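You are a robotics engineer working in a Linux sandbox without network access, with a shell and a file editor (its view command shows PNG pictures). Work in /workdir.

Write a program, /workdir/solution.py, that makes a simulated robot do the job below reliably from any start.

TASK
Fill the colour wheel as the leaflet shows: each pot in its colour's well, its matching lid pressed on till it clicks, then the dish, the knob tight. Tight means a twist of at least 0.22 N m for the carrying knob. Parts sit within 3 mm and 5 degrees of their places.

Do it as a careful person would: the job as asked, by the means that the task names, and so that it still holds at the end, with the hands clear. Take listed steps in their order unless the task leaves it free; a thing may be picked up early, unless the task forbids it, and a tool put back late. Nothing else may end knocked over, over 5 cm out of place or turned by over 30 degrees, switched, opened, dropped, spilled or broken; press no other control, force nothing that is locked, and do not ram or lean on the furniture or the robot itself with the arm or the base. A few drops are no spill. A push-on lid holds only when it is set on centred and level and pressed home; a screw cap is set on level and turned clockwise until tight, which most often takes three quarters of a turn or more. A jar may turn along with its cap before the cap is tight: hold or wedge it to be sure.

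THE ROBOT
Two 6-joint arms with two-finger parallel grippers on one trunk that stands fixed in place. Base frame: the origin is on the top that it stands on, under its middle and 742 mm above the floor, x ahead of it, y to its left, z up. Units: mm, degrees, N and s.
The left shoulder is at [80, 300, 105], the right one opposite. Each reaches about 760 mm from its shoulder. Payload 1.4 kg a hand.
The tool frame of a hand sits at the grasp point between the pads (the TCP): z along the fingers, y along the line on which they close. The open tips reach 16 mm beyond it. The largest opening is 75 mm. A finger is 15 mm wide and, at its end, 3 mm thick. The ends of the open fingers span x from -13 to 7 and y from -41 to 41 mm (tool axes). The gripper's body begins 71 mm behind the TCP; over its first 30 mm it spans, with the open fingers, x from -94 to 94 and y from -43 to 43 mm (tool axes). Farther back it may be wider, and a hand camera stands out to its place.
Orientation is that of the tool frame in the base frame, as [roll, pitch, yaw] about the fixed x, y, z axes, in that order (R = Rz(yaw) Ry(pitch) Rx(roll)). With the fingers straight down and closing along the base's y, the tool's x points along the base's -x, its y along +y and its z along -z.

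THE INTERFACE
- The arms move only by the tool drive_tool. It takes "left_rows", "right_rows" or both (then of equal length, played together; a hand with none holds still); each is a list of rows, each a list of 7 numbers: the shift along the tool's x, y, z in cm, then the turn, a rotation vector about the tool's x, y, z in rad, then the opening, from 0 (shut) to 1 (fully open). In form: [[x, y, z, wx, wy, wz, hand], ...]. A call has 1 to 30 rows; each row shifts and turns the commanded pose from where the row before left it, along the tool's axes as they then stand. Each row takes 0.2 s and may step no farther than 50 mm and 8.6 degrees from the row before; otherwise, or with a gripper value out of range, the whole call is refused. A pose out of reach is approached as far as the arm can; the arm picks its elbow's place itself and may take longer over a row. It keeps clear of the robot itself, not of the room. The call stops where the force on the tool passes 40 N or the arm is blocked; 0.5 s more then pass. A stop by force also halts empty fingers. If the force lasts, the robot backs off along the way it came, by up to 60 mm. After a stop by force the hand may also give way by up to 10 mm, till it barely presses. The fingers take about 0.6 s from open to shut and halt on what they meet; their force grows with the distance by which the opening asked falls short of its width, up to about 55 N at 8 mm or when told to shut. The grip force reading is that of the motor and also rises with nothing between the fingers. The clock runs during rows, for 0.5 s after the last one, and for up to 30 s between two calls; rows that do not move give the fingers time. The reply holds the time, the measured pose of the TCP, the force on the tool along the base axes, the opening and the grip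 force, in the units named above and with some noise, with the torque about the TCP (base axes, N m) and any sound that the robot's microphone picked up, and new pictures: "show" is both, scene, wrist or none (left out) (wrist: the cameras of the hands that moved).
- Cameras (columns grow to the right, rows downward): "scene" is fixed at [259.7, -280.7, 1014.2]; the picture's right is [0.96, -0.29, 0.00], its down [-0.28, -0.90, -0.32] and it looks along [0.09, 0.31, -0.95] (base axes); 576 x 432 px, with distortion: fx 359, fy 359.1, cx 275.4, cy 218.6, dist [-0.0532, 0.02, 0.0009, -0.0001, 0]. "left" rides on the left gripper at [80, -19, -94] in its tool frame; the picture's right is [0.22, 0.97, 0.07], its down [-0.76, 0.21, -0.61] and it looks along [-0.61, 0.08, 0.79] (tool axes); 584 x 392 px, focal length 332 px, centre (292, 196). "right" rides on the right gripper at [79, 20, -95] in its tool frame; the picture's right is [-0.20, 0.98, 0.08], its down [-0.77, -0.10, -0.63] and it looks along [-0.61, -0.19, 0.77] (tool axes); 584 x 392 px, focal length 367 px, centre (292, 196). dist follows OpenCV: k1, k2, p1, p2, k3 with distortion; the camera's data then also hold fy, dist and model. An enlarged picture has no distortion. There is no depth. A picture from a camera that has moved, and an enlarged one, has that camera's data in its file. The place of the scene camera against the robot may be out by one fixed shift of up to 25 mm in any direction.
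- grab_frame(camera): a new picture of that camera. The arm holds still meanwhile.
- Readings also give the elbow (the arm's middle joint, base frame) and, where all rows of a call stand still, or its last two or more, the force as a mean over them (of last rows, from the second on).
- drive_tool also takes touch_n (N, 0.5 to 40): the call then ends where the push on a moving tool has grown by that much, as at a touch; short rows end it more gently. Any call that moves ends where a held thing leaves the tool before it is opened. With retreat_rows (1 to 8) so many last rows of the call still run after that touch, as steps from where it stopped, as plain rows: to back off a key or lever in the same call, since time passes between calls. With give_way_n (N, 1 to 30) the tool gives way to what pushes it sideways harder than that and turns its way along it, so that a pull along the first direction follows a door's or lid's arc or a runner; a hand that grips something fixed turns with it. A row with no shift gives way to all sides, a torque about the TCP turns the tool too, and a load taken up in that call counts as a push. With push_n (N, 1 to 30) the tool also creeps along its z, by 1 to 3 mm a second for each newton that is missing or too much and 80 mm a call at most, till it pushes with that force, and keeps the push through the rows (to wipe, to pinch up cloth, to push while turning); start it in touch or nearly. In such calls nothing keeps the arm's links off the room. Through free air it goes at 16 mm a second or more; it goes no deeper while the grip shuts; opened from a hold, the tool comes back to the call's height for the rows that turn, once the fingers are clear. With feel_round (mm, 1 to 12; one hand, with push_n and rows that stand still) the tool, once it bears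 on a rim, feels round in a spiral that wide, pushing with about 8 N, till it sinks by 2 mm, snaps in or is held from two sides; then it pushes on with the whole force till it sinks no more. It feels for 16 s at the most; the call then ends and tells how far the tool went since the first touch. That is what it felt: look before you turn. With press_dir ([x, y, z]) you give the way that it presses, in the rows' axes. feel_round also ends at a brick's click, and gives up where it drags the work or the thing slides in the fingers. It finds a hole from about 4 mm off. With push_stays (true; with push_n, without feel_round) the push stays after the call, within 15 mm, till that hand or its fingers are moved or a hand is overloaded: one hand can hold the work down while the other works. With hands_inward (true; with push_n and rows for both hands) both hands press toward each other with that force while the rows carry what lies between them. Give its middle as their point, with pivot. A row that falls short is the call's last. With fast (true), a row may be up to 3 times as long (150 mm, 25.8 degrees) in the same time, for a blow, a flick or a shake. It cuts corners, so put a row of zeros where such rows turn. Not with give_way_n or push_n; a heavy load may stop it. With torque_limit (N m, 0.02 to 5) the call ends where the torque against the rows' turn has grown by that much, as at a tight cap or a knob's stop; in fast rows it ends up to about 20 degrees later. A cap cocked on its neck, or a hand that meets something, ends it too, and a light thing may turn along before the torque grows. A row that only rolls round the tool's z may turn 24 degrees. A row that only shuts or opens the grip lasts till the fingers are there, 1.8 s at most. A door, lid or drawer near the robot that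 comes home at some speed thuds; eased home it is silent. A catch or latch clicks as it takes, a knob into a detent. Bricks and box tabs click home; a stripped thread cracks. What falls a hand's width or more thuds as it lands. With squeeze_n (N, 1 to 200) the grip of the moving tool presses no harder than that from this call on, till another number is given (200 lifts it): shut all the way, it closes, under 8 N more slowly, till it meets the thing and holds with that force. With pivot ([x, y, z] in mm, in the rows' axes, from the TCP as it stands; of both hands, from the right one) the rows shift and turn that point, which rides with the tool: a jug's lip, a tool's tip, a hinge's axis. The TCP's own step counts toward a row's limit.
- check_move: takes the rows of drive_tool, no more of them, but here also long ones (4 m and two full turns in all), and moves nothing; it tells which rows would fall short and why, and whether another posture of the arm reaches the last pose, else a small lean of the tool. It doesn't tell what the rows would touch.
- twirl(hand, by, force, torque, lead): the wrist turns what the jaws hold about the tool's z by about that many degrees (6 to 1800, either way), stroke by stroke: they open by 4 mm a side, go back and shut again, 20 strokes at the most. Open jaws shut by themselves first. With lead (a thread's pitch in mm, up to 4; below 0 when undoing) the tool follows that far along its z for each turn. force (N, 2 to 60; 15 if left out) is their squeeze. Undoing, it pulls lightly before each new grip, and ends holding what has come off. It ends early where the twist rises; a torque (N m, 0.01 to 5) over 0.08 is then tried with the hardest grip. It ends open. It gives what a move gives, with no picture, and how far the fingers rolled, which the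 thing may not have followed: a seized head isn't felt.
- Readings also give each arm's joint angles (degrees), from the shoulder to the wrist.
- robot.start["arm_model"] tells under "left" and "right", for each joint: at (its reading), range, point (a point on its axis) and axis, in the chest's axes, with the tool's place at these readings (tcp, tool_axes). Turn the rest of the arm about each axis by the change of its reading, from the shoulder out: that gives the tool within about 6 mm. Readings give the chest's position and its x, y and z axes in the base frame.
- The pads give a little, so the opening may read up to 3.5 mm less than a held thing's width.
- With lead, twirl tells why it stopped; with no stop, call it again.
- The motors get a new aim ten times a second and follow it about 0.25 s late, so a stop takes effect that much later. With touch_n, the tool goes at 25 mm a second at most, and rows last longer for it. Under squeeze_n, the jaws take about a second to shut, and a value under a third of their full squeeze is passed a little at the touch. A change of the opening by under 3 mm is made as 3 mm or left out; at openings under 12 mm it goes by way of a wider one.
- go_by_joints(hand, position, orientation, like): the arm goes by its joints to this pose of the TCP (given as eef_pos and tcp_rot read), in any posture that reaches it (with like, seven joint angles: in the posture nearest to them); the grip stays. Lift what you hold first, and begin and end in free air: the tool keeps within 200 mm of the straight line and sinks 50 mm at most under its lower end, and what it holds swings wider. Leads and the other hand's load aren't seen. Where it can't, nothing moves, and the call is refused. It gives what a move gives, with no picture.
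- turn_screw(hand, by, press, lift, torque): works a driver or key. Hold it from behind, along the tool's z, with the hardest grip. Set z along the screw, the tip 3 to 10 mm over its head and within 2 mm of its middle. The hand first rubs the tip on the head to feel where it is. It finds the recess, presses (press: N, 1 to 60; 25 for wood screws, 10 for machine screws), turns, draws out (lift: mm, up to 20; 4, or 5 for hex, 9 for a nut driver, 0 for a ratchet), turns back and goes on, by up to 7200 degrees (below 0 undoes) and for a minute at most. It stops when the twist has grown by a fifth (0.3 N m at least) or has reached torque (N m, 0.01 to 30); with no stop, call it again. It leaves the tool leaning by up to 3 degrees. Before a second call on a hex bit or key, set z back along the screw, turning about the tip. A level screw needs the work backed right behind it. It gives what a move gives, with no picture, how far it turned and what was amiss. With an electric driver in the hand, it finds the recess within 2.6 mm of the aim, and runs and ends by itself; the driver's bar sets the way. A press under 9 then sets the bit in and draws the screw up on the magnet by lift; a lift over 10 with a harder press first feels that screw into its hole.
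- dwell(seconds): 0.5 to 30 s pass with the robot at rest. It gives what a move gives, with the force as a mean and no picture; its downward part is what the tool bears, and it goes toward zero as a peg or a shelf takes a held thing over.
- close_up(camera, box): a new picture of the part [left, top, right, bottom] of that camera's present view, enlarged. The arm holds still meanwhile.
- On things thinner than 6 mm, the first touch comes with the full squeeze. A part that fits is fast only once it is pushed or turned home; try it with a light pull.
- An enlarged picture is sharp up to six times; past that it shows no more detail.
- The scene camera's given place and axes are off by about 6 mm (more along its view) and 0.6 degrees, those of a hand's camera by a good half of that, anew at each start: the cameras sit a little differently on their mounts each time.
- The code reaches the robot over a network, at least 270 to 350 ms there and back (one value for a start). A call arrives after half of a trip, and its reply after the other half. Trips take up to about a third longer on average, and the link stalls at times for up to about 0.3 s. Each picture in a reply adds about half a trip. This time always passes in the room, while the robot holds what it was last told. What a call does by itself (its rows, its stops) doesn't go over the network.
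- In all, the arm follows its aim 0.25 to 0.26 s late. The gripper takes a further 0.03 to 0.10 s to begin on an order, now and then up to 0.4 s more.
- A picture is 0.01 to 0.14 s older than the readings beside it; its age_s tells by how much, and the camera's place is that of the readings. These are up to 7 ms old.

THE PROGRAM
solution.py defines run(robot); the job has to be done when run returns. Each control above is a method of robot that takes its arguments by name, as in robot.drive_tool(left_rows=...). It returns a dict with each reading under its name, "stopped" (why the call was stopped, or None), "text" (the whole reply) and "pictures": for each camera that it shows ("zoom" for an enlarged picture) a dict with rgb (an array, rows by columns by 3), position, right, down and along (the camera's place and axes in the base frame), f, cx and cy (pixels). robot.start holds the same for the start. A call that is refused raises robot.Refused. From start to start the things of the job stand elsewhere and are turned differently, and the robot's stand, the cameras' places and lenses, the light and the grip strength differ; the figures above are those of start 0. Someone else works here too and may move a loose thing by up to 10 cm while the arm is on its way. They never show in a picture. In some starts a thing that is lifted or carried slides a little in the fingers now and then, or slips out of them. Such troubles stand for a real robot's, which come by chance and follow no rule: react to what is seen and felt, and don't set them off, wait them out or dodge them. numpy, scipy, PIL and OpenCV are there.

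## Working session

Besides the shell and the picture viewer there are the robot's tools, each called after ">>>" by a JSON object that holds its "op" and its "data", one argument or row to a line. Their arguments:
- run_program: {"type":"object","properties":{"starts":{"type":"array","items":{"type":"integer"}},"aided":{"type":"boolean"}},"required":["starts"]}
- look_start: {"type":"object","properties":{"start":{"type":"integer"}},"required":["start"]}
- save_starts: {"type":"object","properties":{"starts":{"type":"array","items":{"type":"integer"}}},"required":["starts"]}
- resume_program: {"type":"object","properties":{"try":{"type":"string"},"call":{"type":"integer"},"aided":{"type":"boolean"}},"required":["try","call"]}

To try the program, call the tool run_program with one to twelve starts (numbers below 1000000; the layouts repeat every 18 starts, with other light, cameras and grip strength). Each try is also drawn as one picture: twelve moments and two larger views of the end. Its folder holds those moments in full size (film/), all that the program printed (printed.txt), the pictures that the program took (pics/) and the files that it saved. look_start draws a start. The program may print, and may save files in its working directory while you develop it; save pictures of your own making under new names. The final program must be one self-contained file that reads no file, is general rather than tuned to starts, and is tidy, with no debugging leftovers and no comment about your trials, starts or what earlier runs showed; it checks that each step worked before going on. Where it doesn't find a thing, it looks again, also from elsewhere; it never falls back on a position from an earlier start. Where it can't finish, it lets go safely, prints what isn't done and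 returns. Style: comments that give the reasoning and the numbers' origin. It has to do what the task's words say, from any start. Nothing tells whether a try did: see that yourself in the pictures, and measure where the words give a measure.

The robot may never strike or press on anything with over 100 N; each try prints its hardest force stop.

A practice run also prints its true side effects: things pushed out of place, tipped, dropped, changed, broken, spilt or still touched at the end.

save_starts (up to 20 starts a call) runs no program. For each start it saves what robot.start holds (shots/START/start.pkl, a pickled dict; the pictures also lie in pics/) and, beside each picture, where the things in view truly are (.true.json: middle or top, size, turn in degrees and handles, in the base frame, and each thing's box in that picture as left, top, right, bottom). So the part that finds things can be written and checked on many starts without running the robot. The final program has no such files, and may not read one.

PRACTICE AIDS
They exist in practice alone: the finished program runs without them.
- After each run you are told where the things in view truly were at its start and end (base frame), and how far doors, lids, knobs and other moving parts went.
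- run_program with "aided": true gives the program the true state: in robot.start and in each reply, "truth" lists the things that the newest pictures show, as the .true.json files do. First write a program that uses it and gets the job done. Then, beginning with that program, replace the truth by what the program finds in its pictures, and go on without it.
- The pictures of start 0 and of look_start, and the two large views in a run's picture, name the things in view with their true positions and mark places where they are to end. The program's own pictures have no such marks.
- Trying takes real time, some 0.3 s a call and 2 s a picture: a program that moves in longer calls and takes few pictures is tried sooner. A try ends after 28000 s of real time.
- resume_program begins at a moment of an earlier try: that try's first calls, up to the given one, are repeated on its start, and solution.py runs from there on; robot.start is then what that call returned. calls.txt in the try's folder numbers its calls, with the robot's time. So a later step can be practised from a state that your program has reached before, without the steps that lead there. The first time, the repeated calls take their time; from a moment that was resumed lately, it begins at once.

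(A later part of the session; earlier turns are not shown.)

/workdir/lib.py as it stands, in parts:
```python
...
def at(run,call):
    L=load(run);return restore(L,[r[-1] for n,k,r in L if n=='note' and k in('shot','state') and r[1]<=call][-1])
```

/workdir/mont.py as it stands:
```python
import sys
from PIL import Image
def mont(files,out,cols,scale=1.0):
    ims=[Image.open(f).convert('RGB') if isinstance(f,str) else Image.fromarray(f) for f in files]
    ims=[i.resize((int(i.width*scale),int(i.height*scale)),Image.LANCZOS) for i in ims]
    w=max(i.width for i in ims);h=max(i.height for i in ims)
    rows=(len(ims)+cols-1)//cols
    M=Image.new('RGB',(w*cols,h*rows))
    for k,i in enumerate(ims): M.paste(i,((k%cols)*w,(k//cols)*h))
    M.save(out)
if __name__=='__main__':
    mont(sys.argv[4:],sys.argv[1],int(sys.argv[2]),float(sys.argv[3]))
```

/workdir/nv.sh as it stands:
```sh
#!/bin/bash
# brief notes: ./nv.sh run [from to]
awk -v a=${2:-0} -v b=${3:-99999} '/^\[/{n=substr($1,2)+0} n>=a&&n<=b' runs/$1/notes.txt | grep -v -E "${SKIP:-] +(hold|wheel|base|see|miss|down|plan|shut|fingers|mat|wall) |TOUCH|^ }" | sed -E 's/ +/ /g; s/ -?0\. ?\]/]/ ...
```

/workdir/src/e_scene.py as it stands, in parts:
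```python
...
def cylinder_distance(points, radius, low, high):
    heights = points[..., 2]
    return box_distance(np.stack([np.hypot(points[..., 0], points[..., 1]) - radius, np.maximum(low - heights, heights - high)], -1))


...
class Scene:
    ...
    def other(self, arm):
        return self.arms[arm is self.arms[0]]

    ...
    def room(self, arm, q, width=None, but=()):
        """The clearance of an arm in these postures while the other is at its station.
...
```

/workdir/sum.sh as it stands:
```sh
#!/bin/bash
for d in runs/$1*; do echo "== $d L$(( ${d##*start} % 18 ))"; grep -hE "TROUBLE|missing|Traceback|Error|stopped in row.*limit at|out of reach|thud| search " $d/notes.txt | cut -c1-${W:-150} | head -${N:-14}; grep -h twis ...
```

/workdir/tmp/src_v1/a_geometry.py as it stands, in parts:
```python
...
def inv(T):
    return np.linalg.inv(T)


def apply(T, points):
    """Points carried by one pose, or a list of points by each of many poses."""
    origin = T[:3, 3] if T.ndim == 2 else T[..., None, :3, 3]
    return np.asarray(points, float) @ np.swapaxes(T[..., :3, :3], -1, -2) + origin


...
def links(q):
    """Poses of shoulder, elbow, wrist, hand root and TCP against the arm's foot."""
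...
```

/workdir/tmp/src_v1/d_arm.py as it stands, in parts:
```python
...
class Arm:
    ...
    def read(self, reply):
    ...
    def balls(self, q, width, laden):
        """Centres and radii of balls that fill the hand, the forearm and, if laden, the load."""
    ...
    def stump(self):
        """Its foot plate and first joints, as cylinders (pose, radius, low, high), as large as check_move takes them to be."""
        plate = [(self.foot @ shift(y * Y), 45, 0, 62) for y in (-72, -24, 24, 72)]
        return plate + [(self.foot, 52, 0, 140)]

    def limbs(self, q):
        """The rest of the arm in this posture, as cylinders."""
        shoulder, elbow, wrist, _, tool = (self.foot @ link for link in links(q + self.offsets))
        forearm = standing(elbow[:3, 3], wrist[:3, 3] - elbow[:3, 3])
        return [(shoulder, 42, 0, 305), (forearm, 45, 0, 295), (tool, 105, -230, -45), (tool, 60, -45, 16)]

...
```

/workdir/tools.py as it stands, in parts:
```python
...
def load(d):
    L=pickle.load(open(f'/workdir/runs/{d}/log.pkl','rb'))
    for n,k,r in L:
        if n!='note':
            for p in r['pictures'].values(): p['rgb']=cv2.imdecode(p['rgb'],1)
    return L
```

>>> {"op": "run_program", "data": {
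  "starts": [236,237,238,240,241,242]
}}

```text
start 236: the program ran to its end; ended at 1617 s after 650 calls; force stops 0; side effects: none; picture: runs/057_start236/film.png
truly, at the start (base frame, mm): red paint pot middle [420.0, -135.0, 26.0], turned 122.0 degrees; orange paint pot middle [299.0, 222.0, 26.0], turned 165.0 degrees; yellow paint pot middle [332.0, 368.0, 26.0], turned 127.0 degrees; green paint pot middle [346.0, 282.0, 26.0], turned 129.0 degrees; teal paint pot middle [433.0, 162.0, 26.0], turned 124.0 degrees; blue paint pot middle [525.0, 343.0, 26.0], turned 99.0 degrees; purple paint pot middle [418.0, 365.0, 26.0], turned 26.0 degrees; pink paint pot middle [598.0, 221.0, 26.0], turned 80.0 degrees; mixing dish middle [495.0, -326.0, 19.0], turned -166.0 degrees; red pot lid middle [347.0, -294.0, 13.0], turned -42.0 degrees; orange pot lid middle [619.0, -102.0, 13.0], turned -176.0 degrees; yellow pot lid middle [253.0, -3.0, 10.0], turned -170.0 degrees; teal pot lid middle [249.0, -211.0, 13.0], turned 94.0 degrees; blue pot lid middle [321.0, -364.0, 13.0], turned -48.0 degrees; purple pot lid middle [262.0, 106.0, 10.0], turned -64.0 degrees; pink pot lid middle [357.0, -186.0, 13.0], turned 18.0 degrees
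truly, at the end (base frame, mm): yellow paint pot middle [448.0, -72.0, 42.0], turned 67.0 degrees; green paint pot middle [390.0, -44.0, 42.0], turned 87.0 degrees; teal paint pot middle [370.0, 16.0, 42.0], turned 145.0 degrees; blue paint pot middle [399.0, 73.0, 42.0], turned 60.0 degrees; purple paint pot middle [460.0, 94.0, 42.0], turned -3.0 degrees; mixing dish middle [453.0, 11.0, 89.0], turned -139.0 degrees; orange pot lid middle [508.0, -52.0, 60.0], turned 174.0 degrees; yellow pot lid middle [448.0, -72.0, 60.0], turned 70.0 degrees; green pot lid middle [390.0, -44.0, 60.0], turned -151.0 degrees; teal pot lid middle [370.0, 16.0, 60.0], turned 145.0 degrees; blue pot lid middle [399.0, 73.0, 60.0], turned 32.0 degrees; purple pot lid middle [460.0, 94.0, 60.0], turned 67.0 degrees; pink pot lid middle [517.0, 65.0, 60.0], turned 39.0 degrees; carrying knob middle [454.0, 11.0, 115.0], turned -179.0 degrees
The colour wheel is filled and its knob is tight.

start 237: the program ran to its end; ended at 2006 s after 713 calls; force stops 0; side effects: none; picture: runs/057_start237/film.png
truly, at the start (base frame, mm): red paint pot middle [496.0, 408.0, 28.0], turned -114.0 degrees; orange paint pot middle [280.0, 421.0, 28.0], turned -147.0 degrees; yellow paint pot middle [288.0, 181.0, 28.0], turned 122.0 degrees; green paint pot middle [234.0, 312.0, 21.0], turned -176.0 degrees; teal paint pot middle [615.0, 302.0, 28.0], turned 2.0 degrees; blue paint pot middle [462.0, 448.0, 28.0], turned 59.0 degrees; purple paint pot middle [336.0, 140.0, 28.0], turned -19.0 degrees; pink paint pot middle [657.0, -44.0, 28.0], turned -37.0 degrees; mixing dish middle [567.0, -228.0, 21.0], turned -93.0 degrees; red pot lid middle [436.0, -236.0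, 16.0], turned 29.0 degrees; orange pot lid middle [332.0, -302.0, 12.0], turned 103.0 degrees; yellow pot lid middle [344.0, -219.0, 16.0], turned -19.0 degrees; green pot lid middle [416.0, -135.0, 16.0], turned 144.0 degrees; teal pot lid middle [492.0, -74.0, 16.0], turned 27.0 degrees; blue pot lid middle [336.0, -136.0, 16.0], turned 128.0 degrees; purple pot lid middle [294.0, 43.0, 16.0], turned -159.0 degrees
truly, at the end (base frame, mm): red paint pot middle [557.0, 95.0, 44.0], turned -132.0 degrees; green paint pot middle [428.0, 21.0, 44.0], turned -15.0 degrees; teal paint pot middle [397.0, 73.0, 44.0], turned -30.0 degrees; blue paint pot middle [412.0, 133.0, 44.0], turned 91.0 degrees; purple paint pot middle [466.0, 164.0, 44.0], turned -20.0 degrees; pink paint pot middle [525.0, 149.0, 44.0], turned -62.0 degrees; mixing dish middle [476.0, 85.0, 89.0], turned -84.0 degrees; red pot lid middle [557.0, 95.0, 62.0], turned 39.0 degrees; orange pot lid middle [541.0, 36.0, 62.0], turned -154.0 degrees; yellow pot lid middle [487.0, 5.0, 62.0], turned 12.0 degrees; green pot lid middle [428.0, 21.0, 62.0], turned 164.0 degrees; teal pot lid middle [397.0, 73.0, 62.0], turned 26.0 degrees; blue pot lid middle [412.0, 133.0, 62.0], turned 158.0 degrees; purple pot lid middle [466.0, 164.0, 62.0], turned -128.0 degrees; pink pot lid middle [525.0, 149.0, 62.0], turned 131.0 degrees; carrying knob middle [476.0, 84.0, 115.0], turned -76.0 degrees
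Trying again, as the orange pot slipped out.
Trying again, as the yellow pot slipped out.
Trying again, as the fingers met something on the way down to the pink pot.
Trying again, as the fingers met something on the way down to the pink pot.
The colour wheel is filled and its knob is tight.

start 238: the program ran to its end; ended at 1683 s after 587 calls; force stops 0; side effects: none; picture: runs/057_start238/film.png
truly, at the start (base frame, mm): red paint pot middle [401.0, 325.0, 21.0], turned 160.0 degrees; orange paint pot middle [279.0, 341.0, 21.0], turned -91.0 degrees; yellow paint pot middle [520.0, 40.0, 21.0], turned 82.0 degrees; green paint pot middle [158.0, 300.0, 15.0], turned -24.0 degrees; teal paint pot middle [313.0, 259.0, 21.0], turned -118.0 degrees; blue paint pot middle [525.0, 258.0, 21.0], turned 8.0 degrees; pink paint pot middle [386.0, 507.0, 9.0], turned 62.0 degrees; mixing dish middle [518.0, -128.0, 15.0], turned 111.0 degrees; red pot lid middle [207.0, 188.0, 9.0], turned -45.0 degrees; orange pot lid middle [226.0, -283.0, 3.0], turned 97.0 degrees; yellow pot lid middle [365.0, -60.0, 9.0], turned -162.0 degrees; green pot lid middle [367.0, -212.0, 9.0], turned -80.0 degrees; teal pot lid middle [228.0, 27.0, 9.0], turned 35.0 degrees; blue pot lid middle [214.0, 128.0, 9.0], turned 149.0 degrees; purple pot lid middle [262.0, -123.0, 9.0], turned -80.0 degrees; pink pot lid middle [354.0, -122.0, 9.0], turned -69.0 degrees
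truly, at the end (base frame, mm): orange paint pot middle [446.0, 61.0, 37.0], turned -109.0 degrees; yellow paint pot middle [392.0, 32.0, 37.0], turned 63.0 degrees; green paint pot middle [334.0, 48.0, 37.0], turned -110.0 degrees; teal paint pot middle [304.0, 101.0, 37.0], turned -178.0 degrees; blue paint pot middle [320.0, 160.0, 37.0], turned -33.0 degrees; purple paint pot middle [374.0, 189.0, 37.0], turned -141.0 degrees; pink paint pot middle [432.0, 173.0, 37.0], turned -59.0 degrees; mixing dish middle [382.0, 111.0, 82.0], turned 142.0 degrees; red pot lid middle [461.0, 119.0, 55.0], turned 6.0 degrees; orange pot lid middle [446.0, 61.0, 55.0], turned -141.0 degrees; yellow pot lid middle [392.0, 32.0, 55.0], turned -112.0 degrees; green pot lid middle [334.0, 48.0, 55.0], turned -41.0 degrees; teal pot lid middle [304.0, 101.0, 55.0], turned 97.0 degrees; blue pot lid middle [320.0, 160.0, 55.0], turned 129.0 degrees; purple pot lid middle [374.0, 189.0, 55.0], turned -40.0 degrees; pink pot lid middle [432.0, 173.0, 55.0], turned -38.0 degrees
Trying again, as the robot was in its own way.
The colour wheel is filled and its knob is tight.

start 240: the program ran to its end; ended at 1586 s after 608 calls; force stops 0; side effects: none; picture: runs/057_start240/film.png
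truly, at the start (base frame, mm): red paint pot middle [315.0, 363.0, 23.0], turned -23.0 degrees; orange paint pot middle [234.0, 160.0, 23.0], turned 65.0 degrees; yellow paint pot middle [466.0, -81.0, 23.0], turned 89.0 degrees; green paint pot middle [337.0, 231.0, 23.0], turned 42.0 degrees; teal paint pot middle [314.0, 160.0, 23.0], turned -59.0 degrees; blue paint pot middle [470.0, 324.0, 23.0], turned -85.0 degrees; purple paint pot middle [130.0, 87.0, 11.0], turned -173.0 degrees; pink paint pot middle [239.0, 301.0, 23.0], turned 69.0 degrees; mixing dish middle [436.0, -284.0, 16.0], turned -147.0 degrees; red pot lid middle [178.0, -23.0, 11.0], turned -89.0 degrees; yellow pot lid middle [271.0, -337.0, 11.0], turned -101.0 degrees; green pot lid middle [350.0, -153.0, 11.0], turned 56.0 degrees; teal pot lid middle [269.0, -197.0, 11.0], turned 177.0 degrees; blue pot lid middle [239.0, -143.0, 11.0], turned -65.0 degrees; purple pot lid middle [185.0, -254.0, 11.0], turned -150.0 degrees; pink pot lid middle [166.0, -103.0, 11.0], turned 58.0 degrees
truly, at the end (base frame, mm): green paint pot middle [280.0, -47.0, 39.0], turned 2.0 degrees; teal paint pot middle [257.0, 11.0, 39.0], turned -59.0 degrees; blue paint pot middle [281.0, 69.0, 39.0], turned -134.0 degrees; purple paint pot middle [340.0, 92.0, 39.0], turned -134.0 degrees; mixing dish middle [338.0, 10.0, 85.0], turned -87.0 degrees; red pot lid middle [421.0, 9.0, 58.0], turned -58.0 degrees; orange pot lid middle [395.0, -48.0, 58.0], turned -37.0 degrees; yellow pot lid middle [337.0, -72.0, 58.0], turned -52.0 degrees; green pot lid middle [280.0, -47.0, 58.0], turned 36.0 degrees; teal pot lid middle [257.0, 11.0, 58.0], turned -154.0 degrees; blue pot lid middle [281.0,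 69.0, 58.0], turned -47.0 degrees; purple pot lid middle [340.0, 92.0, 58.0], turned -79.0 degrees; pink pot lid middle [397.0, 68.0, 58.0], turned 118.0 degrees; carrying knob middle [338.0, 10.0, 111.0], turned -75.0 degrees
Trying again, as the robot was in its own way.
The colour wheel is filled and its knob is tight.

start 241: the program ran to its end; ended at 1664 s after 616 calls; force stops 0; side effects: none; picture: runs/057_start241/film.png
truly, at the start (base frame, mm): red paint pot middle [235.0, 420.0, 20.0], turned 94.0 degrees; orange paint pot middle [203.0, 201.0, 14.0], turned -102.0 degrees; yellow paint pot middle [520.0, -96.0, 20.0], turned -17.0 degrees; green paint pot middle [404.0, 262.0, 20.0], turned 148.0 degrees; teal paint pot middle [293.0, 495.0, 8.0], turned -109.0 degrees; blue paint pot middle [532.0, 402.0, 20.0], turned -135.0 degrees; purple paint pot middle [582.0, 75.0, 20.0], turned 63.0 degrees; pink paint pot middle [555.0, 288.0, 20.0], turned 119.0 degrees; mixing dish middle [555.0, -195.0, 14.0], turned 78.0 degrees; orange pot lid middle [351.0, -300.0, -3.0], turned 139.0 degrees; yellow pot lid middle [337.0, -219.0, 8.0], turned -62.0 degrees; green pot lid middle [401.0, -163.0, 8.0], turned 115.0 degrees; teal pot lid middle [244.0, 119.0, 8.0], turned 32.0 degrees; blue pot lid middle [302.0, -147.0, 8.0], turned -77.0 degrees; purple pot lid middle [307.0, -72.0, 8.0], turned 0.0 degrees; pink pot lid middle [393.0, -107.0, 8.0], turned 145.0 degrees
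truly, at the end (base frame, mm): orange paint pot middle [494.0, 74.0, 36.0], turned 146.0 degrees; yellow paint pot middle [444.0, 40.0, 36.0], turned -39.0 degrees; green paint pot middle [385.0, 51.0, 36.0], turned 158.0 degrees; teal paint pot middle [351.0, 100.0, 36.0], turned 131.0 degrees; blue paint pot middle [362.0, 161.0, 36.0], turned -165.0 degrees; purple paint pot middle [412.0, 194.0, 36.0], turned 104.0 degrees; mixing dish middle [427.0, 116.0, 80.0], turned 102.0 degrees; red pot lid middle [506.0, 132.0, 53.0], turned -8.0 degrees; orange pot lid middle [494.0, 74.0, 53.0], turned 98.0 degrees; yellow pot lid middle [444.0, 40.0, 53.0], turned -33.0 degrees; green pot lid middle [385.0, 51.0, 53.0], turned 115.0 degrees; teal pot lid middle [351.0, 100.0, 53.0], turned 22.0 degrees; blue pot lid middle [362.0, 161.0, 53.0], turned -37.0 degrees; purple pot lid middle [412.0, 194.0, 53.0], turned 51.0 degrees; carrying knob middle [428.0, 117.0, 105.0], turned -111.0 degrees
The colour wheel is filled and its knob is tight.

start 242: the program ran to its end; ended at 1601 s after 628 calls; force stops 0; side effects: none; picture: runs/057_start242/film.png
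truly, at the start (base frame, mm): red paint pot middle [425.0, 295.0, 29.0], turned -21.0 degrees; orange paint pot middle [424.0, 191.0, 29.0], turned -132.0 degrees; yellow paint pot middle [374.0, 275.0, 29.0], turned 125.0 degrees; green paint pot middle [314.0, -100.0, 29.0], turned 18.0 degrees; teal paint pot middle [553.0, 192.0, 29.0], turned -17.0 degrees; blue paint pot middle [339.0, 108.0, 29.0], turned 45.0 degrees; purple paint pot middle [673.0, 192.0, 29.0], turned 38.0 degrees; pink paint pot middle [347.0, 171.0, 29.0], turned -27.0 degrees; mixing dish middle [490.0, -367.0, 22.0], turned -29.0 degrees; red pot lid middle [444.0, -252.0, 17.0], turned -140.0 degrees; orange pot lid middle [313.0, -407.0, 17.0], turned -24.0 degrees; yellow pot lid middle [313.0, -244.0, 17.0], turned -36.0 degrees; green pot lid middle [616.0, -213.0, 17.0], turned 24.0 degrees; teal pot lid middle [327.0, -152.0, 17.0], turned -123.0 degrees; blue pot lid middle [387.0, -247.0, 17.0], turned 161.0 degrees; purple pot lid middle [395.0, -165.0, 17.0], turned -101.0 degrees
truly, at the end (base frame, mm): red paint pot middle [581.0, -49.0, 45.0], turned -92.0 degrees; orange paint pot middle [552.0, -105.0, 45.0], turned 177.0 degrees; yellow paint pot middle [491.0, -124.0, 45.0], turned 94.0 degrees; green paint pot middle [437.0, -94.0, 45.0], turned -12.0 degrees; teal paint pot middle [418.0, -34.0, 45.0], turned -16.0 degrees; blue paint pot middle [448.0, 22.0, 45.0], turned 58.0 degrees; purple paint pot middle [508.0, 39.0, 45.0], turned 28.0 degrees; pink paint pot middle [563.0, 10.0, 45.0], turned -79.0 degrees; mixing dish middle [499.0, -42.0, 91.0], turned -6.0 degrees; red pot lid middle [581.0, -49.0, 63.0], turned -100.0 degrees; orange pot lid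 middle [552.0, -105.0, 63.0], turned 16.0 degrees; yellow pot lid middle [491.0, -124.0, 63.0], turned -25.0 degrees; green pot lid middle [437.0, -94.0, 63.0], turned 54.0 degrees; teal pot lid middle [418.0, -34.0, 63.0], turned -124.0 degrees; blue pot lid middle [448.0, 22.0, 63.0], turned -168.0 degrees; carrying knob middle [499.0, -42.0, 117.0], turned -171.0 degrees
Trying again, as the pink pot is not where it was.
The colour wheel is filled and its knob is tight.
```

```bash
cd /workdir; ./sum.sh 057; grep -n "sight\|calibrated" runs/057_start237/notes.txt | head -30
```

```text
== runs/057_start236 L2
[643 1598s]   twist 0.34 35.2
pecks 25 snaps 8 setdowns 0 strokes 21 [650 1616s] cpu 129.13
== runs/057_start237 L3
[96 318s]     > heard: thud | stopped in row 11 (left hand): the held thing left the tool; the commanded pose is now the measured one
[96 318s] TROUBLE the orange pot slipped out
[103 334s]  search orange pot 3 (np.float64(0.684), array([-66.2, 363.6,  38.5]), np.float64(177.1040836195413))
[177 614s] TROUBLE the yellow pot slipped out
[184 631s]  search yellow pot 3 (np.float64(0.7659574468085106), array([-172.8,  123.2,    3.9]), np.float64(0.9979739782127802))
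[289 878s] TROUBLE the fingers met something on the way down to the pink pot
[296 908s] TROUBLE the fingers met something on the way down to the pink pot
[706 1987s]   twist 0.33 34.9
pecks 25 snaps 8 setdowns 4 strokes 15 [713 2006s] cpu 274.46
== runs/057_start238 L4
[130 426s]     > right hand out of reach, approached as far as the arm can: row 21 (row 21: the arm would meet the other arm; short by 17.0 mm and 2.0
[130 426s] TROUBLE the robot was in its own way
[579 1662s]   twist 0.32 33.7
pecks 17 snaps 8 setdowns 2 strokes 14 [587 1683s] cpu 228.9
== runs/057_start240 L6
[372 945s]     > left hand out of reach, approached as far as the arm can: row 7 (row 7: the arm would meet the other arm; short by 6.0 mm and 1.0 deg
[372 945s] TROUBLE the robot was in its own way
[601 1566s]   twist 0.35 35.3
pecks 29 snaps 8 setdowns 0 strokes 14 [608 1586s] cpu 124.35
== runs/057_start241 L7
[609 1648s]   twist 0.33 34.0
pecks 24 snaps 8 setdowns 0 strokes 18 [616 1664s] cpu 124.48
== runs/057_start242 L8
[226 602s] TROUBLE the pink pot is not where it was
[232 620s]  search pink pot 3 (np.float64(0.8551724137931035), array([-77.7, 201.5,   2.1]), np.float64(0.13401435897226519))
[621 1582s]   twist 0.33 34.6
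pecks 25 snaps 8 setdowns 1 strokes 23 [628 1601s] cpu 140.55
1:[4 12s] sight 0 [134.8 18.7 -21.9 2.1 -1.4 10.9] 75 360
2:[4 12s] sight 25 [47. 56.1 50.1 -3.5 -6.7 6.3] 286 331
3:[6 20s] sight 0 [ 5.4 12.6 -7.8 0.2 -1.4 1.1] 315 334
4:[9 32s] sight 0 [ 0.8 -0.4 -3. -0.5 0.2 -0.2] 278 283
5:[12 43s] sight 0 [ -3.8 -10.4 6.7 -1.2 -0.6 0.2] 251 299
6:[14 48s] sight 0 [ 5.6 -1.4 1.9 -0.1 1. -0.1] 308 337
7:[17 61s] sight 0 [-2.9 -6.2 7.8 -1.1 -0.1 -0.4] 210 226
8:[19 68s] sight 0 [-0.3 1.5 -1.4 0.2 1.5 0.4] 99 117
9:[19 68s] sight 25 [-0.4 1.4 -1.2 0.1 1.5 0.4] 98 116
10:[19 68s] sight -25 [-0.3 1.5 -1.3 0.2 1.5 0.4] 99 117
11:[19 68s] sight 50 [-7.4 23.4 32.2 9.9 -6.2 -1.7] 25 68
12:[19 68s] sight -50 [ 5.3 29.4 -21.8 -4. 2.7 6.5] 30 185
13:[19 68s] sight 75 [-28.4 3.8 76. 0.4 -1.7 -0.1] 5 22
14:[19 68s] sight -75 [ 4.5 -1. -61.8 1. 4.8 2.4] 16 185
15:[21 72s] sight 0 [ 1.7 0.5 -2.1 -0.3 0.7 0.4] 124 142
16:[23 80s] sight 0 [-20. -20. 0. 0. 0. 0.] 0 0
17:[23 80s] sight 25 [-20. -20. 25. 0. 0. 0.] 0 0
18:[23 80s] sight -25 [-20. -20. -25. 0. 0. 0.] 0 0
19:[23 80s] sight 50 [-20. -20. 50. 0. 0. 0.] 0 0
20:[23 80s] sight -50 [-20. -20. -50. 0. 0. 0.] 0 0
21:[23 80s] sight 75 [-20. -20. 75. 0. 0. 0.] 0 0
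22:[23 80s] sight -75 [-20. -20. -75. 0. 0. 0.] 0 0
23:[25 85s] sight 0 [-4.1 -4.5 3.1 -1.3 2.4 -0.5] 113 119
24:[27 90s] sight 0 [-0.5 0.9 2. 1.1 -0.5 -0.2] 123 138
25:[29 96s] sight 0 [-1.6 1.4 1.8 -0.8 -0.8 1.3] 9 9
26:[29 96s] sight 25 [-18.4 17.9 23.2 0.1 -0.2 1.9] 7 7
27:[29 96s] sight -25 [ 16.4 -16.6 -21.1 -1.8 -1.3 0.8] 9 9
28:[29 96s] sight 50 [17.5 -6.5 50.2 1. -0.4 -1.2] 2 26
29:[29 96s] sight -50 [ 17.3 -2.1 -47.4 -0.1 -0.5 0. ] 2 5
30:[29 96s] sight 75 [-7.3 10.5 78.2 0.3 -0.4 0.1] 1 18
```

```bash
cd /workdir; SKIP=XXX ./nv.sh 057_start238 118 140 | cut -c1-260; grep -h "out of reach" runs/057_start238/notes.txt runs/057_start240/notes.txt; SKIP=XXX ./nv.sh 057_start240 360 380 | cut -c1-260
```

```text
[118 355s] hold [-0. 0. 0. -0. -0.] 0 [0.69, 0.58, 0.58, 0.58, 0.58]
[118 355s] wheel [-1. -0.6 -0.3 -1. 0.5 -0.3] 0.7
[118 355s] poised 0 [1.4 0.5 5. 0. 0.7] [ 0. 0.]
[119 358s] hold [-0. 0.1 -0. -0. 0.2] 0 [0.5, 0.38, 0.41, 0.41, 0.4]
[119 358s] wheel [ 1. 0.4 0.4 -0.5 0.2 0.3] 0.7
[119 358s] peck [ 0.4 0.5 -0.3 -0.6 0.8] seen -0.03 [-1.4 0.6 3.4]
[123 364s] wheel [ 1.3 -0.1 -1. -0.9 -0. -0.5] 0.73
[123 364s] check yellow pot [-0.4 0.4 0.2 0.3 0.1] 0.8 0.24
[123 364s] plan green pot cost 30.33 direct 46.86 stops 91
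[125 382s] see green pot 0.67 [ 2.9 -4.6 0.8] at [-192.8 216. -5.7] tilt 27.0
[125 382s] plan green pot cost 24.32 direct 37.48 stops 91
[129 410s] see green pot 0.73 [-0.3 -1.5 3.5] at [-193.1 214.5 -2.2] tilt 27.21
[129 410s] plan green pot cost 21.42 direct 35.93 stops 91
[130 426s] > right hand out of reach, approached as far as the arm can: row 21 (row 21: the arm would meet the other arm; short by 17.0 mm and 2.0 degrees)
[130 426s] TROUBLE the robot was in its own way
[132 430s] plan green pot cost 26.33 direct 35.93 stops 91
[136 457s] see green pot 0.7 [-0.7 1.7 0.3] at [-193.9 216.1 -1.9] tilt 26.24
[136 457s] plan green pot cost 23.87 direct 34.8 stops 91
[136 457s] take green pot left [ 15. -2. 137. 68. -4. 16.] pitch -23.72 lean -12.0 tilt 26.24
[138 471s] down [ 1.7 -0.6 1.1 -0. -0.1 0.3]
[140 475s] shut 39.9 39.35
[130 426s]     > right hand out of reach, approached as far as the arm can: row 21 (row 21: the arm would meet the other arm; short by 17.0 mm and 2.0 degrees)
[372 945s]     > left hand out of reach, approached as far as the arm can: row 7 (row 7: the arm would meet the other arm; short by 6.0 mm and 1.0 degrees)
[360 911s] hold [ 0.3 0. -0.2 -0.1 0.1] 0 [0.66, 0.56, 0.56, 0.54, 0.56]
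[360 911s] wheel [-0.2 -0.1 -1. 0.2 0.1] 0.66
[361 913s] hold [-0.2 0. 0.2 0. 0.1] 0 [0.64, 0.57, 0.57, 0.57, 0.57]
[361 913s] wheel [ 0.8 -0.6 -0.9 0.1 0. -0.2] 0.65
[361 913s] poised 0 [2.5 1.2 4. 0.8 1.3] [0.9 1.7]
[362 916s] hold [-0.2 -0.1 0.2 -0.1 0.1] 0 [0.61, 0.51, 0.5, 0.51, 0.5]
[362 916s] wheel [-0.8 0.6 -1.6 0.3 0.1 0.2] 0.63
[362 916s] peck [ 1.7 -0.1 0.7 0.3 1.9] seen 1.93 [-0.1 -0.5 3.8]
[363 919s] bear [-0.2 -0.5 7.5] [-0.1 0.6 -0.1 1.9 0.3 0.6] [ 0.2 -0.2 -0.9 0. -0.3 -0.6]
[364 920s] > heard: snap
[364 920s] bear [-0.8 -1.4 11.6] [-0.1 0.9 0.2 3.6 0.3 0.6] [-0.6 -1.5 -2.3 -0.5 -0.2 -0.5]
[365 923s] eased [-2.5 -0.5 0.6] [ 0.5 -0.4 -0.2 -0.1 -0.3 -0.7]
[369 928s] wheel [-0.1 0.2 -0.2 0.4 0.3 -0.1] 0.65
[369 928s] check blue lid [-0.1 -0.2 0.4 -1. 0.8] 0.68 0.09
[369 928s] plan purple lid cost 6.87 direct 6.87 stops 1
[372 945s] > left hand out of reach, approached as far as the arm can: row 7 (row 7: the arm would meet the other arm; short by 6.0 mm and 1.0 degrees)
[372 945s] TROUBLE the robot was in its own way
[374 948s] plan purple lid cost 7.48 direct 7.48 stops 1
[376 955s] see purple lid 0.61 [1.5 1. 3. ] at [-151. -266.9 2.4] tilt 0.26
[376 955s] plan purple lid cost 5.35 direct 5.35 stops 1
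[376 955s] take purple lid left [-74. 45. 70. 26. -23. -29.] pitch 42.25 lean 0.0 tilt 0.26
[378 959s] down [-0.3 1.4 1.2 0.1 0.1]
```

```bash
cd /workdir && cat lib.py tools.py | head -90
```

```text
import sys,glob,pickle,os,time;sys.path[:0]=['/workdir']
from tools import *
for _f in sorted(glob.glob('/workdir/src/[a-z]_*.py')): exec(compile(open(_f).read(),_f,'exec'))
np.set_printoptions(precision=2,suppress=True,linewidth=190)
def note(*a): print(*[round(float(x),2) if isinstance(x,(float,np.floating)) else x for x in a])
def keep(*a): pass
def runof(s): return [d.split('/')[-1] for d in sorted(glob.glob(f'/workdir/runs/0[01][901]_start{s}'))][0]
def campose(p):
    U,_,V=np.linalg.svd(np.c_[p['right'],p['down'],p['along']]);T=shift(p['position']);T[:3,:3]=U@V;return T
def draw(view,items,k=2,crop=None):
    im=cv2.resize(np.clip(view.rgb*(.75+.25*view.clear[...,None]),0,255).astype('u1'),None,fx=k,fy=k,interpolation=cv2.INTER_CUBIC)
    for it in items:
        if isinstance(it,tuple):
            t,T=it;at,px,n,ok=view.find(t.outline(apply(inv(T),view.eye)),T,.8);P=apply(T,at);ok=ok&(norm(view.pixels(P)-px)<1)
        else: P=it;ok=[2]*len(P)
        for u,o in zip(view.pixels(P),ok): cv2.circle(im,tuple(int(x) for x in np.round(((u+.5)*k-.5)*4)),5,[(255,0,0),(0,255,0),(0,255,255)][int(o)],-1,cv2.LINE_AA,2)
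    if crop is not None:
        u=(view.pixels(crop[0])*k).astype(int);r=crop[1];im=np.pad(im,((r,r),(r,r),(0,0)));u=np.clip(u,0,[im.shape[1]-2*r,im.shape[0]-2*r]);im=im[u[1]:u[1]+2*r,u[0]:u[0]+2*r]
    return np.ascontiguousarray(im)
def label(im,s): cv2.putText(im,s,(3,14),0,.5,(255,255,0),1,cv2.LINE_AA);return im
def tell(r): pass
def shot(*a): pass
def snapshot(*a): pass
class _R: pass
def restore(L,st):
    rb=_R();rb.start=L[0][2];S=Scene([Arm(rb,h) for h in('left','right')]);S.__dict__.update(st['scene']);S.by={t.name:t for t in [S.wheel]+S.parts}
    for t,d in zip([S.wheel]+S.parts,st['things']): t.__dict__.update({k:v for k,v in copy.deepcopy(d).items() if k!='seat'})
    for a,d in zip(S.arms,st['arms']): a.__dict__.update(d);a.load=S.by.get(d['load'])
    return S
def shots(run,names=None,calls=None):
    """yields (name,call,scene,view,items,picture) of logged shot()s"""
    L=load(run);pics={r['call']:list(r['pictures'].items())[0] for n,k,r in L[1:] if n!='note' and r['pictures']}
    for n,k,r in L:
        if n=='note' and k=='shot':
            name,call,pose,clear,items,st=r
            if (names and name not in names) or (calls and call not in calls): continue
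            S=restore(L,st);side,p=pics[max(c for c in pics if c<=call)];a=S.arms[side=='right'];v=View(p,pose,a.balance);v.arm=a;v.clear=np.unpackbits(clear)[:v.clear.size].reshape(v.clear.shape).astype('f4')
            yield name,call,S,v,[(S.by[t],T) for t,T in items],p
def survey_views(run,which='survey'):
    L=load(run);name,call,st=[r for n,k,r in L if n=='note' and k=='state' and r[0]==which][0];S=restore(L,st);V=[]
    for n,k,r in L[1:]:
        if n!='note' and r['pictures'] and r['call']<=call:
            side,p=list(r['pictures'].items())[0];a=S.arms[side=='right'];a.read(r);V.append(a.view(p))
    for a in S.arms: a.q=PARKED
    return S,V
def planimg(S,V,h=0,step=1.5):
    P=plan_grid(np.arange(-330,330,step),np.arange(-520,520,step),h);tot=0;c=1e-9
    for v in V:
        px=v.pixels(P);w=(sample(v.clear,px)*np.cos(np.radians(angle(v.eye-P,Z)))**14)[...,None];tot=tot+w*sample(v.rgb,px);c=c+w
    im=np.clip(tot/c,0,255).astype('u1');f=lambda p:(int((p[1]+520)/step),int((p[0]+330)/step))
    cv2.polylines(im,[np.array([f(p) for p in apply(S.mat,np.c_[S.mat_half*[[1,1],[1,-1],[-1,-1],[-1,1]],[0]*4])])],True,(0,255,255));cv2.line(im,*[f(p) for p in apply(S.mat,[[-300,S.wall,0],[300,S.wall,0]])],(255,0,0))
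    im=np.ascontiguousarray(im[::-1,::-1])
    for t in S.standing_about():
        u=f(t.middle());u=(im.shape[1]-u[0],im.shape[0]-u[1]);cv2.putText(im,t.name[:3]+t.name[-3:][0]+' %.2f %d'%(getattr(t,'merit',0),angle(t.pose[:3,2],Z)),u,0,.35,(255,255,0),1,cv2.LINE_AA)
    return im
def at(run,call):
    L=load(run);return restore(L,[r[-1] for n,k,r in L if n=='note' and k in('shot','state') and r[1]<=call][-1])
import pickle,cv2,numpy as np
from mont import mont
def load(d):
    L=pickle.load(open(f'/workdir/runs/{d}/log.pkl','rb'))
    for n,k,r in L:
        if n!='note':
            for p in r['pictures'].values(): p['rgb']=cv2.imdecode(p['rgb'],1)
    return L
```

```bash
cd /workdir && cat > tmp/s100.py <<'E'
from lib import *
for run,call in (('057_start238',130),('057_start240',372)):
    L=load(run)
    C={r['call']:(n,k,r) for n,k,r in L if n!='note'}
    S=at(run,call-1)
    for c in range(call-2,call+3):
        n,k,r=C[c]
        print(c,n,{a:(len(b) if isinstance(b,list) else b) for a,b in k.items()},[ (a.side,a.read(r) and a.q.round()) for a in S.arms], r['time_s'])
    n,k,r=C[call];print(r['text'])
    for a in S.arms:a.read(r)
    arm=S.arms['right_rows' in k];o=S.other(arm)
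    cen,rad=arm.balls(arm.q,arm.width,False)
    print('room',S.room(arm,arm.q[None]), 'other q',o.q,o.station)
    for pose,radius,lo,hi in o.limbs(o.q)+o.stump():
        d=cylinder_distance(apply(inv(pose),cen),radius,lo,hi)-rad
        print('  ',d.min().round(1),d.argmin(),len(d))
    # upper arm
    sh=arm.foot@links(arm.q+arm.offsets)[0]
    P=apply(sh,np.linspace(0,264,12)[:,None]*Z)
    print('upper',[ (cylinder_distance(apply(inv(pose),P),radius,lo,hi).min()).round() for pose,radius,lo,hi in o.limbs(o.q)+o.stump()])
    print([ (l[:3,3]).round() for l in (arm.mount@x for x in links(arm.q))])
    print([ (l[:3,3]).round() for l in (o.mount@x for x in links(o.q))])
E
./py tmp/s100.py
```

```text
128 drive_tool {'right_rows': 13} [('left', array([ -0., -11.,  50.,  80.,  -0.,   0.])), ('right', array([74., 46., 64., 35., 40., 82.]))] 409.0
129 drive_tool {'right_rows': 1, 'show': 'wrist'} [('left', array([ -0., -11.,  50.,  80.,  -0.,   0.])), ('right', array([74., 46., 64., 35., 40., 82.]))] 410.1
130 drive_tool {'right_rows': 26} [('left', array([ -0., -11.,  50.,  80.,  -0.,   0.])), ('right', array([74., 38., 65., 30., 38., 63.]))] 426.2
131 drive_tool {'right_rows': 2} [('left', array([ -0., -11.,  50.,  80.,  -0.,   0.])), ('right', array([74., 38., 65., 30., 38., 63.]))] 427.5
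132 drive_tool {'right_rows': 7} [('left', array([ -0., -11.,  50.,  80.,  -0.,   0.])), ('right', array([74., 36., 64., 30., 38., 63.]))] 429.8
time_s: 426.2
left_eef_pos: [326.8, 298.0, 432.6]
left_tcp_rot: [-179.8, 59.9, 179.8]
left_ft_force: [-0.1, 0.8, -2.0]
left_torque: [-0.02, 0.02, -0.01]
left_width: 74.9
left_grip_force: 0.0
left_joint angles: [0.4, -10.8, 0.0, 50.5, 80.4, 90.0, 0.1]
left_elbow: [31.0, 300.0, 364.0]
right_eef_pos: [149.5, 287.2, 143.6]
right_tcp_rot: [-139.6, 44.9, -8.5]
right_ft_force: [-2.0, -3.9, -1.1]
right_torque: [0.01, 0.03, 0.02]
right_width: 74.9
right_grip_force: 0.1
right_joint angles: [74.5, 38.3, 0.0, 65.0, 29.8, 52.2, -62.9]
right_elbow: [109.0, -123.0, 312.1]
right hand out of reach, approached as far as the arm can: row 21 (row 21: the arm would meet the other arm; short by 17.0 mm and 2.0 degrees)
right joints allow a turn about the tool's z of: [0.0, -50.0]
chest position: [-0.1, 0.1, 105.0]
chest axes: [[1.0, 0.0, 0.0], [0.0, 1.0, 0.0], [0.0, 0.0, 1.0]]
room [11.74] other q [ -0.39 -10.77  50.47  80.4   -0.03   0.1 ] [  0. -10.  50.  80.   0.   0.]
   11.7 1 76
   107.0 52 76
   39.0 70 76
   83.8 70 76
   50.9 3 76
   48.1 3 76
   62.5 3 76
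   93.5 1 76
   16.8 1 76
upper [np.float64(390.0), np.float64(392.0), np.float64(370.0), np.float64(421.0), np.float64(402.0), np.float64(441.0), np.float64(480.0), np.float64(522.0), np.float64(416.0)]
[array([  65., -281.,  105.]), array([ 109., -123.,  312.]), array([177., 120., 315.]), array([191., 172., 264.]), array([149., 287., 144.])]
[array([ 80., 300., 105.]), array([ 31., 300., 364.]), array([141., 299., 591.]), array([205., 299., 554.]), array([327., 298., 433.])]
370 drive_tool {'right_rows': 25} [('left', array([  0., -10.,  50.,  80.,  -1.,  -0.])), ('right', array([  0., -10.,  49.,  81.,  -0.,  -0.]))] 935.7
371 drive_tool {'left_rows': 30} [('left', array([-80.,  40.,  57.,  41.,   6.,   8.])), ('right', array([  0., -10.,  49.,  81.,  -0.,  -0.]))] 942.6
372 drive_tool {'left_rows': 10} [('left', array([-80.,  44.,  58.,  40.,   6.,   8.])), ('right', array([  0., -10.,  49.,  81.,  -0.,  -0.]))] 944.9
373 drive_tool {'left_rows': 2} [('left', array([-80.,  44.,  58.,  40.,   6.,   8.])), ('right', array([  0., -10.,  49.,  81.,  -0.,  -0.]))] 946.1
374 drive_tool {'left_rows': 7} [('left', array([-80.,  42.,  57.,  40.,   6.,   8.])), ('right', array([  0., -10.,  49.,  81.,  -0.,  -0.]))] 948.5
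time_s: 944.9
left_eef_pos: [169.6, -260.6, 86.9]
left_tcp_rot: [-179.2, 38.7, 110.8]
left_ft_force: [0.6, 0.4, 1.4]
left_torque: [0.06, 0.04, -0.04]
left_width: 75.0
left_grip_force: 0.0
left_joint angles: [80.0, 44.3, 0.0, 57.6, 39.8, 95.9, 8.5]
left_elbow: [95.0, 98.9, 293.9]
left hand out of reach, approached as far as the arm can: row 7 (row 7: the arm would meet the other arm; short by 6.0 mm and 1.0 degrees)
right_eef_pos: [327.6, -299.0, 436.4]
right_tcp_rot: [179.8, 60.3, 179.9]
right_ft_force: [0.2, 0.7, -2.5]
right_torque: [0.02, -0.07, 0.01]
right_width: 75.0
right_grip_force: 0.0
right_joint angles: [0.3, -10.0, 0.0, 48.7, 80.9, 90.2, 0.2]
right_elbow: [33.8, -299.9, 365.0]
left joints allow a turn about the tool's z of: [0.0, -110.0]
chest position: [-0.0, 0.1, 104.9]
chest axes: [[1.0, 0.0, 0.0], [0.0, 1.0, 0.0], [0.0, 0.0, 1.0]]
room [5.96] other q [ 0.25 -9.99 48.71 80.98 -0.1  -0.17] [  0. -10.  50.  80.   0.   0.]
   5.9 46 76
   77.4 70 76
   73.7 70 76
   119.2 70 76
   80.5 4 76
   49.1 0 76
   31.6 16 76
   35.3 24 76
   9.6 46 76
upper [np.float64(360.0), np.float64(366.0), np.float64(360.0), np.float64(413.0), np.float64(484.0), np.float64(443.0), np.float64(403.0), np.float64(364.0), np.float64(379.0)]
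[array([ 63., 280., 105.]), array([ 95.,  99., 294.]), array([ 139., -149.,  302.]), array([ 147., -195.,  244.]), array([ 170., -261.,   87.])]
[array([  80., -300.,  105.]), array([  34., -300.,  365.]), array([ 141., -300.,  594.]), array([ 205., -299.,  557.]), array([ 328., -299.,  436.])]
```

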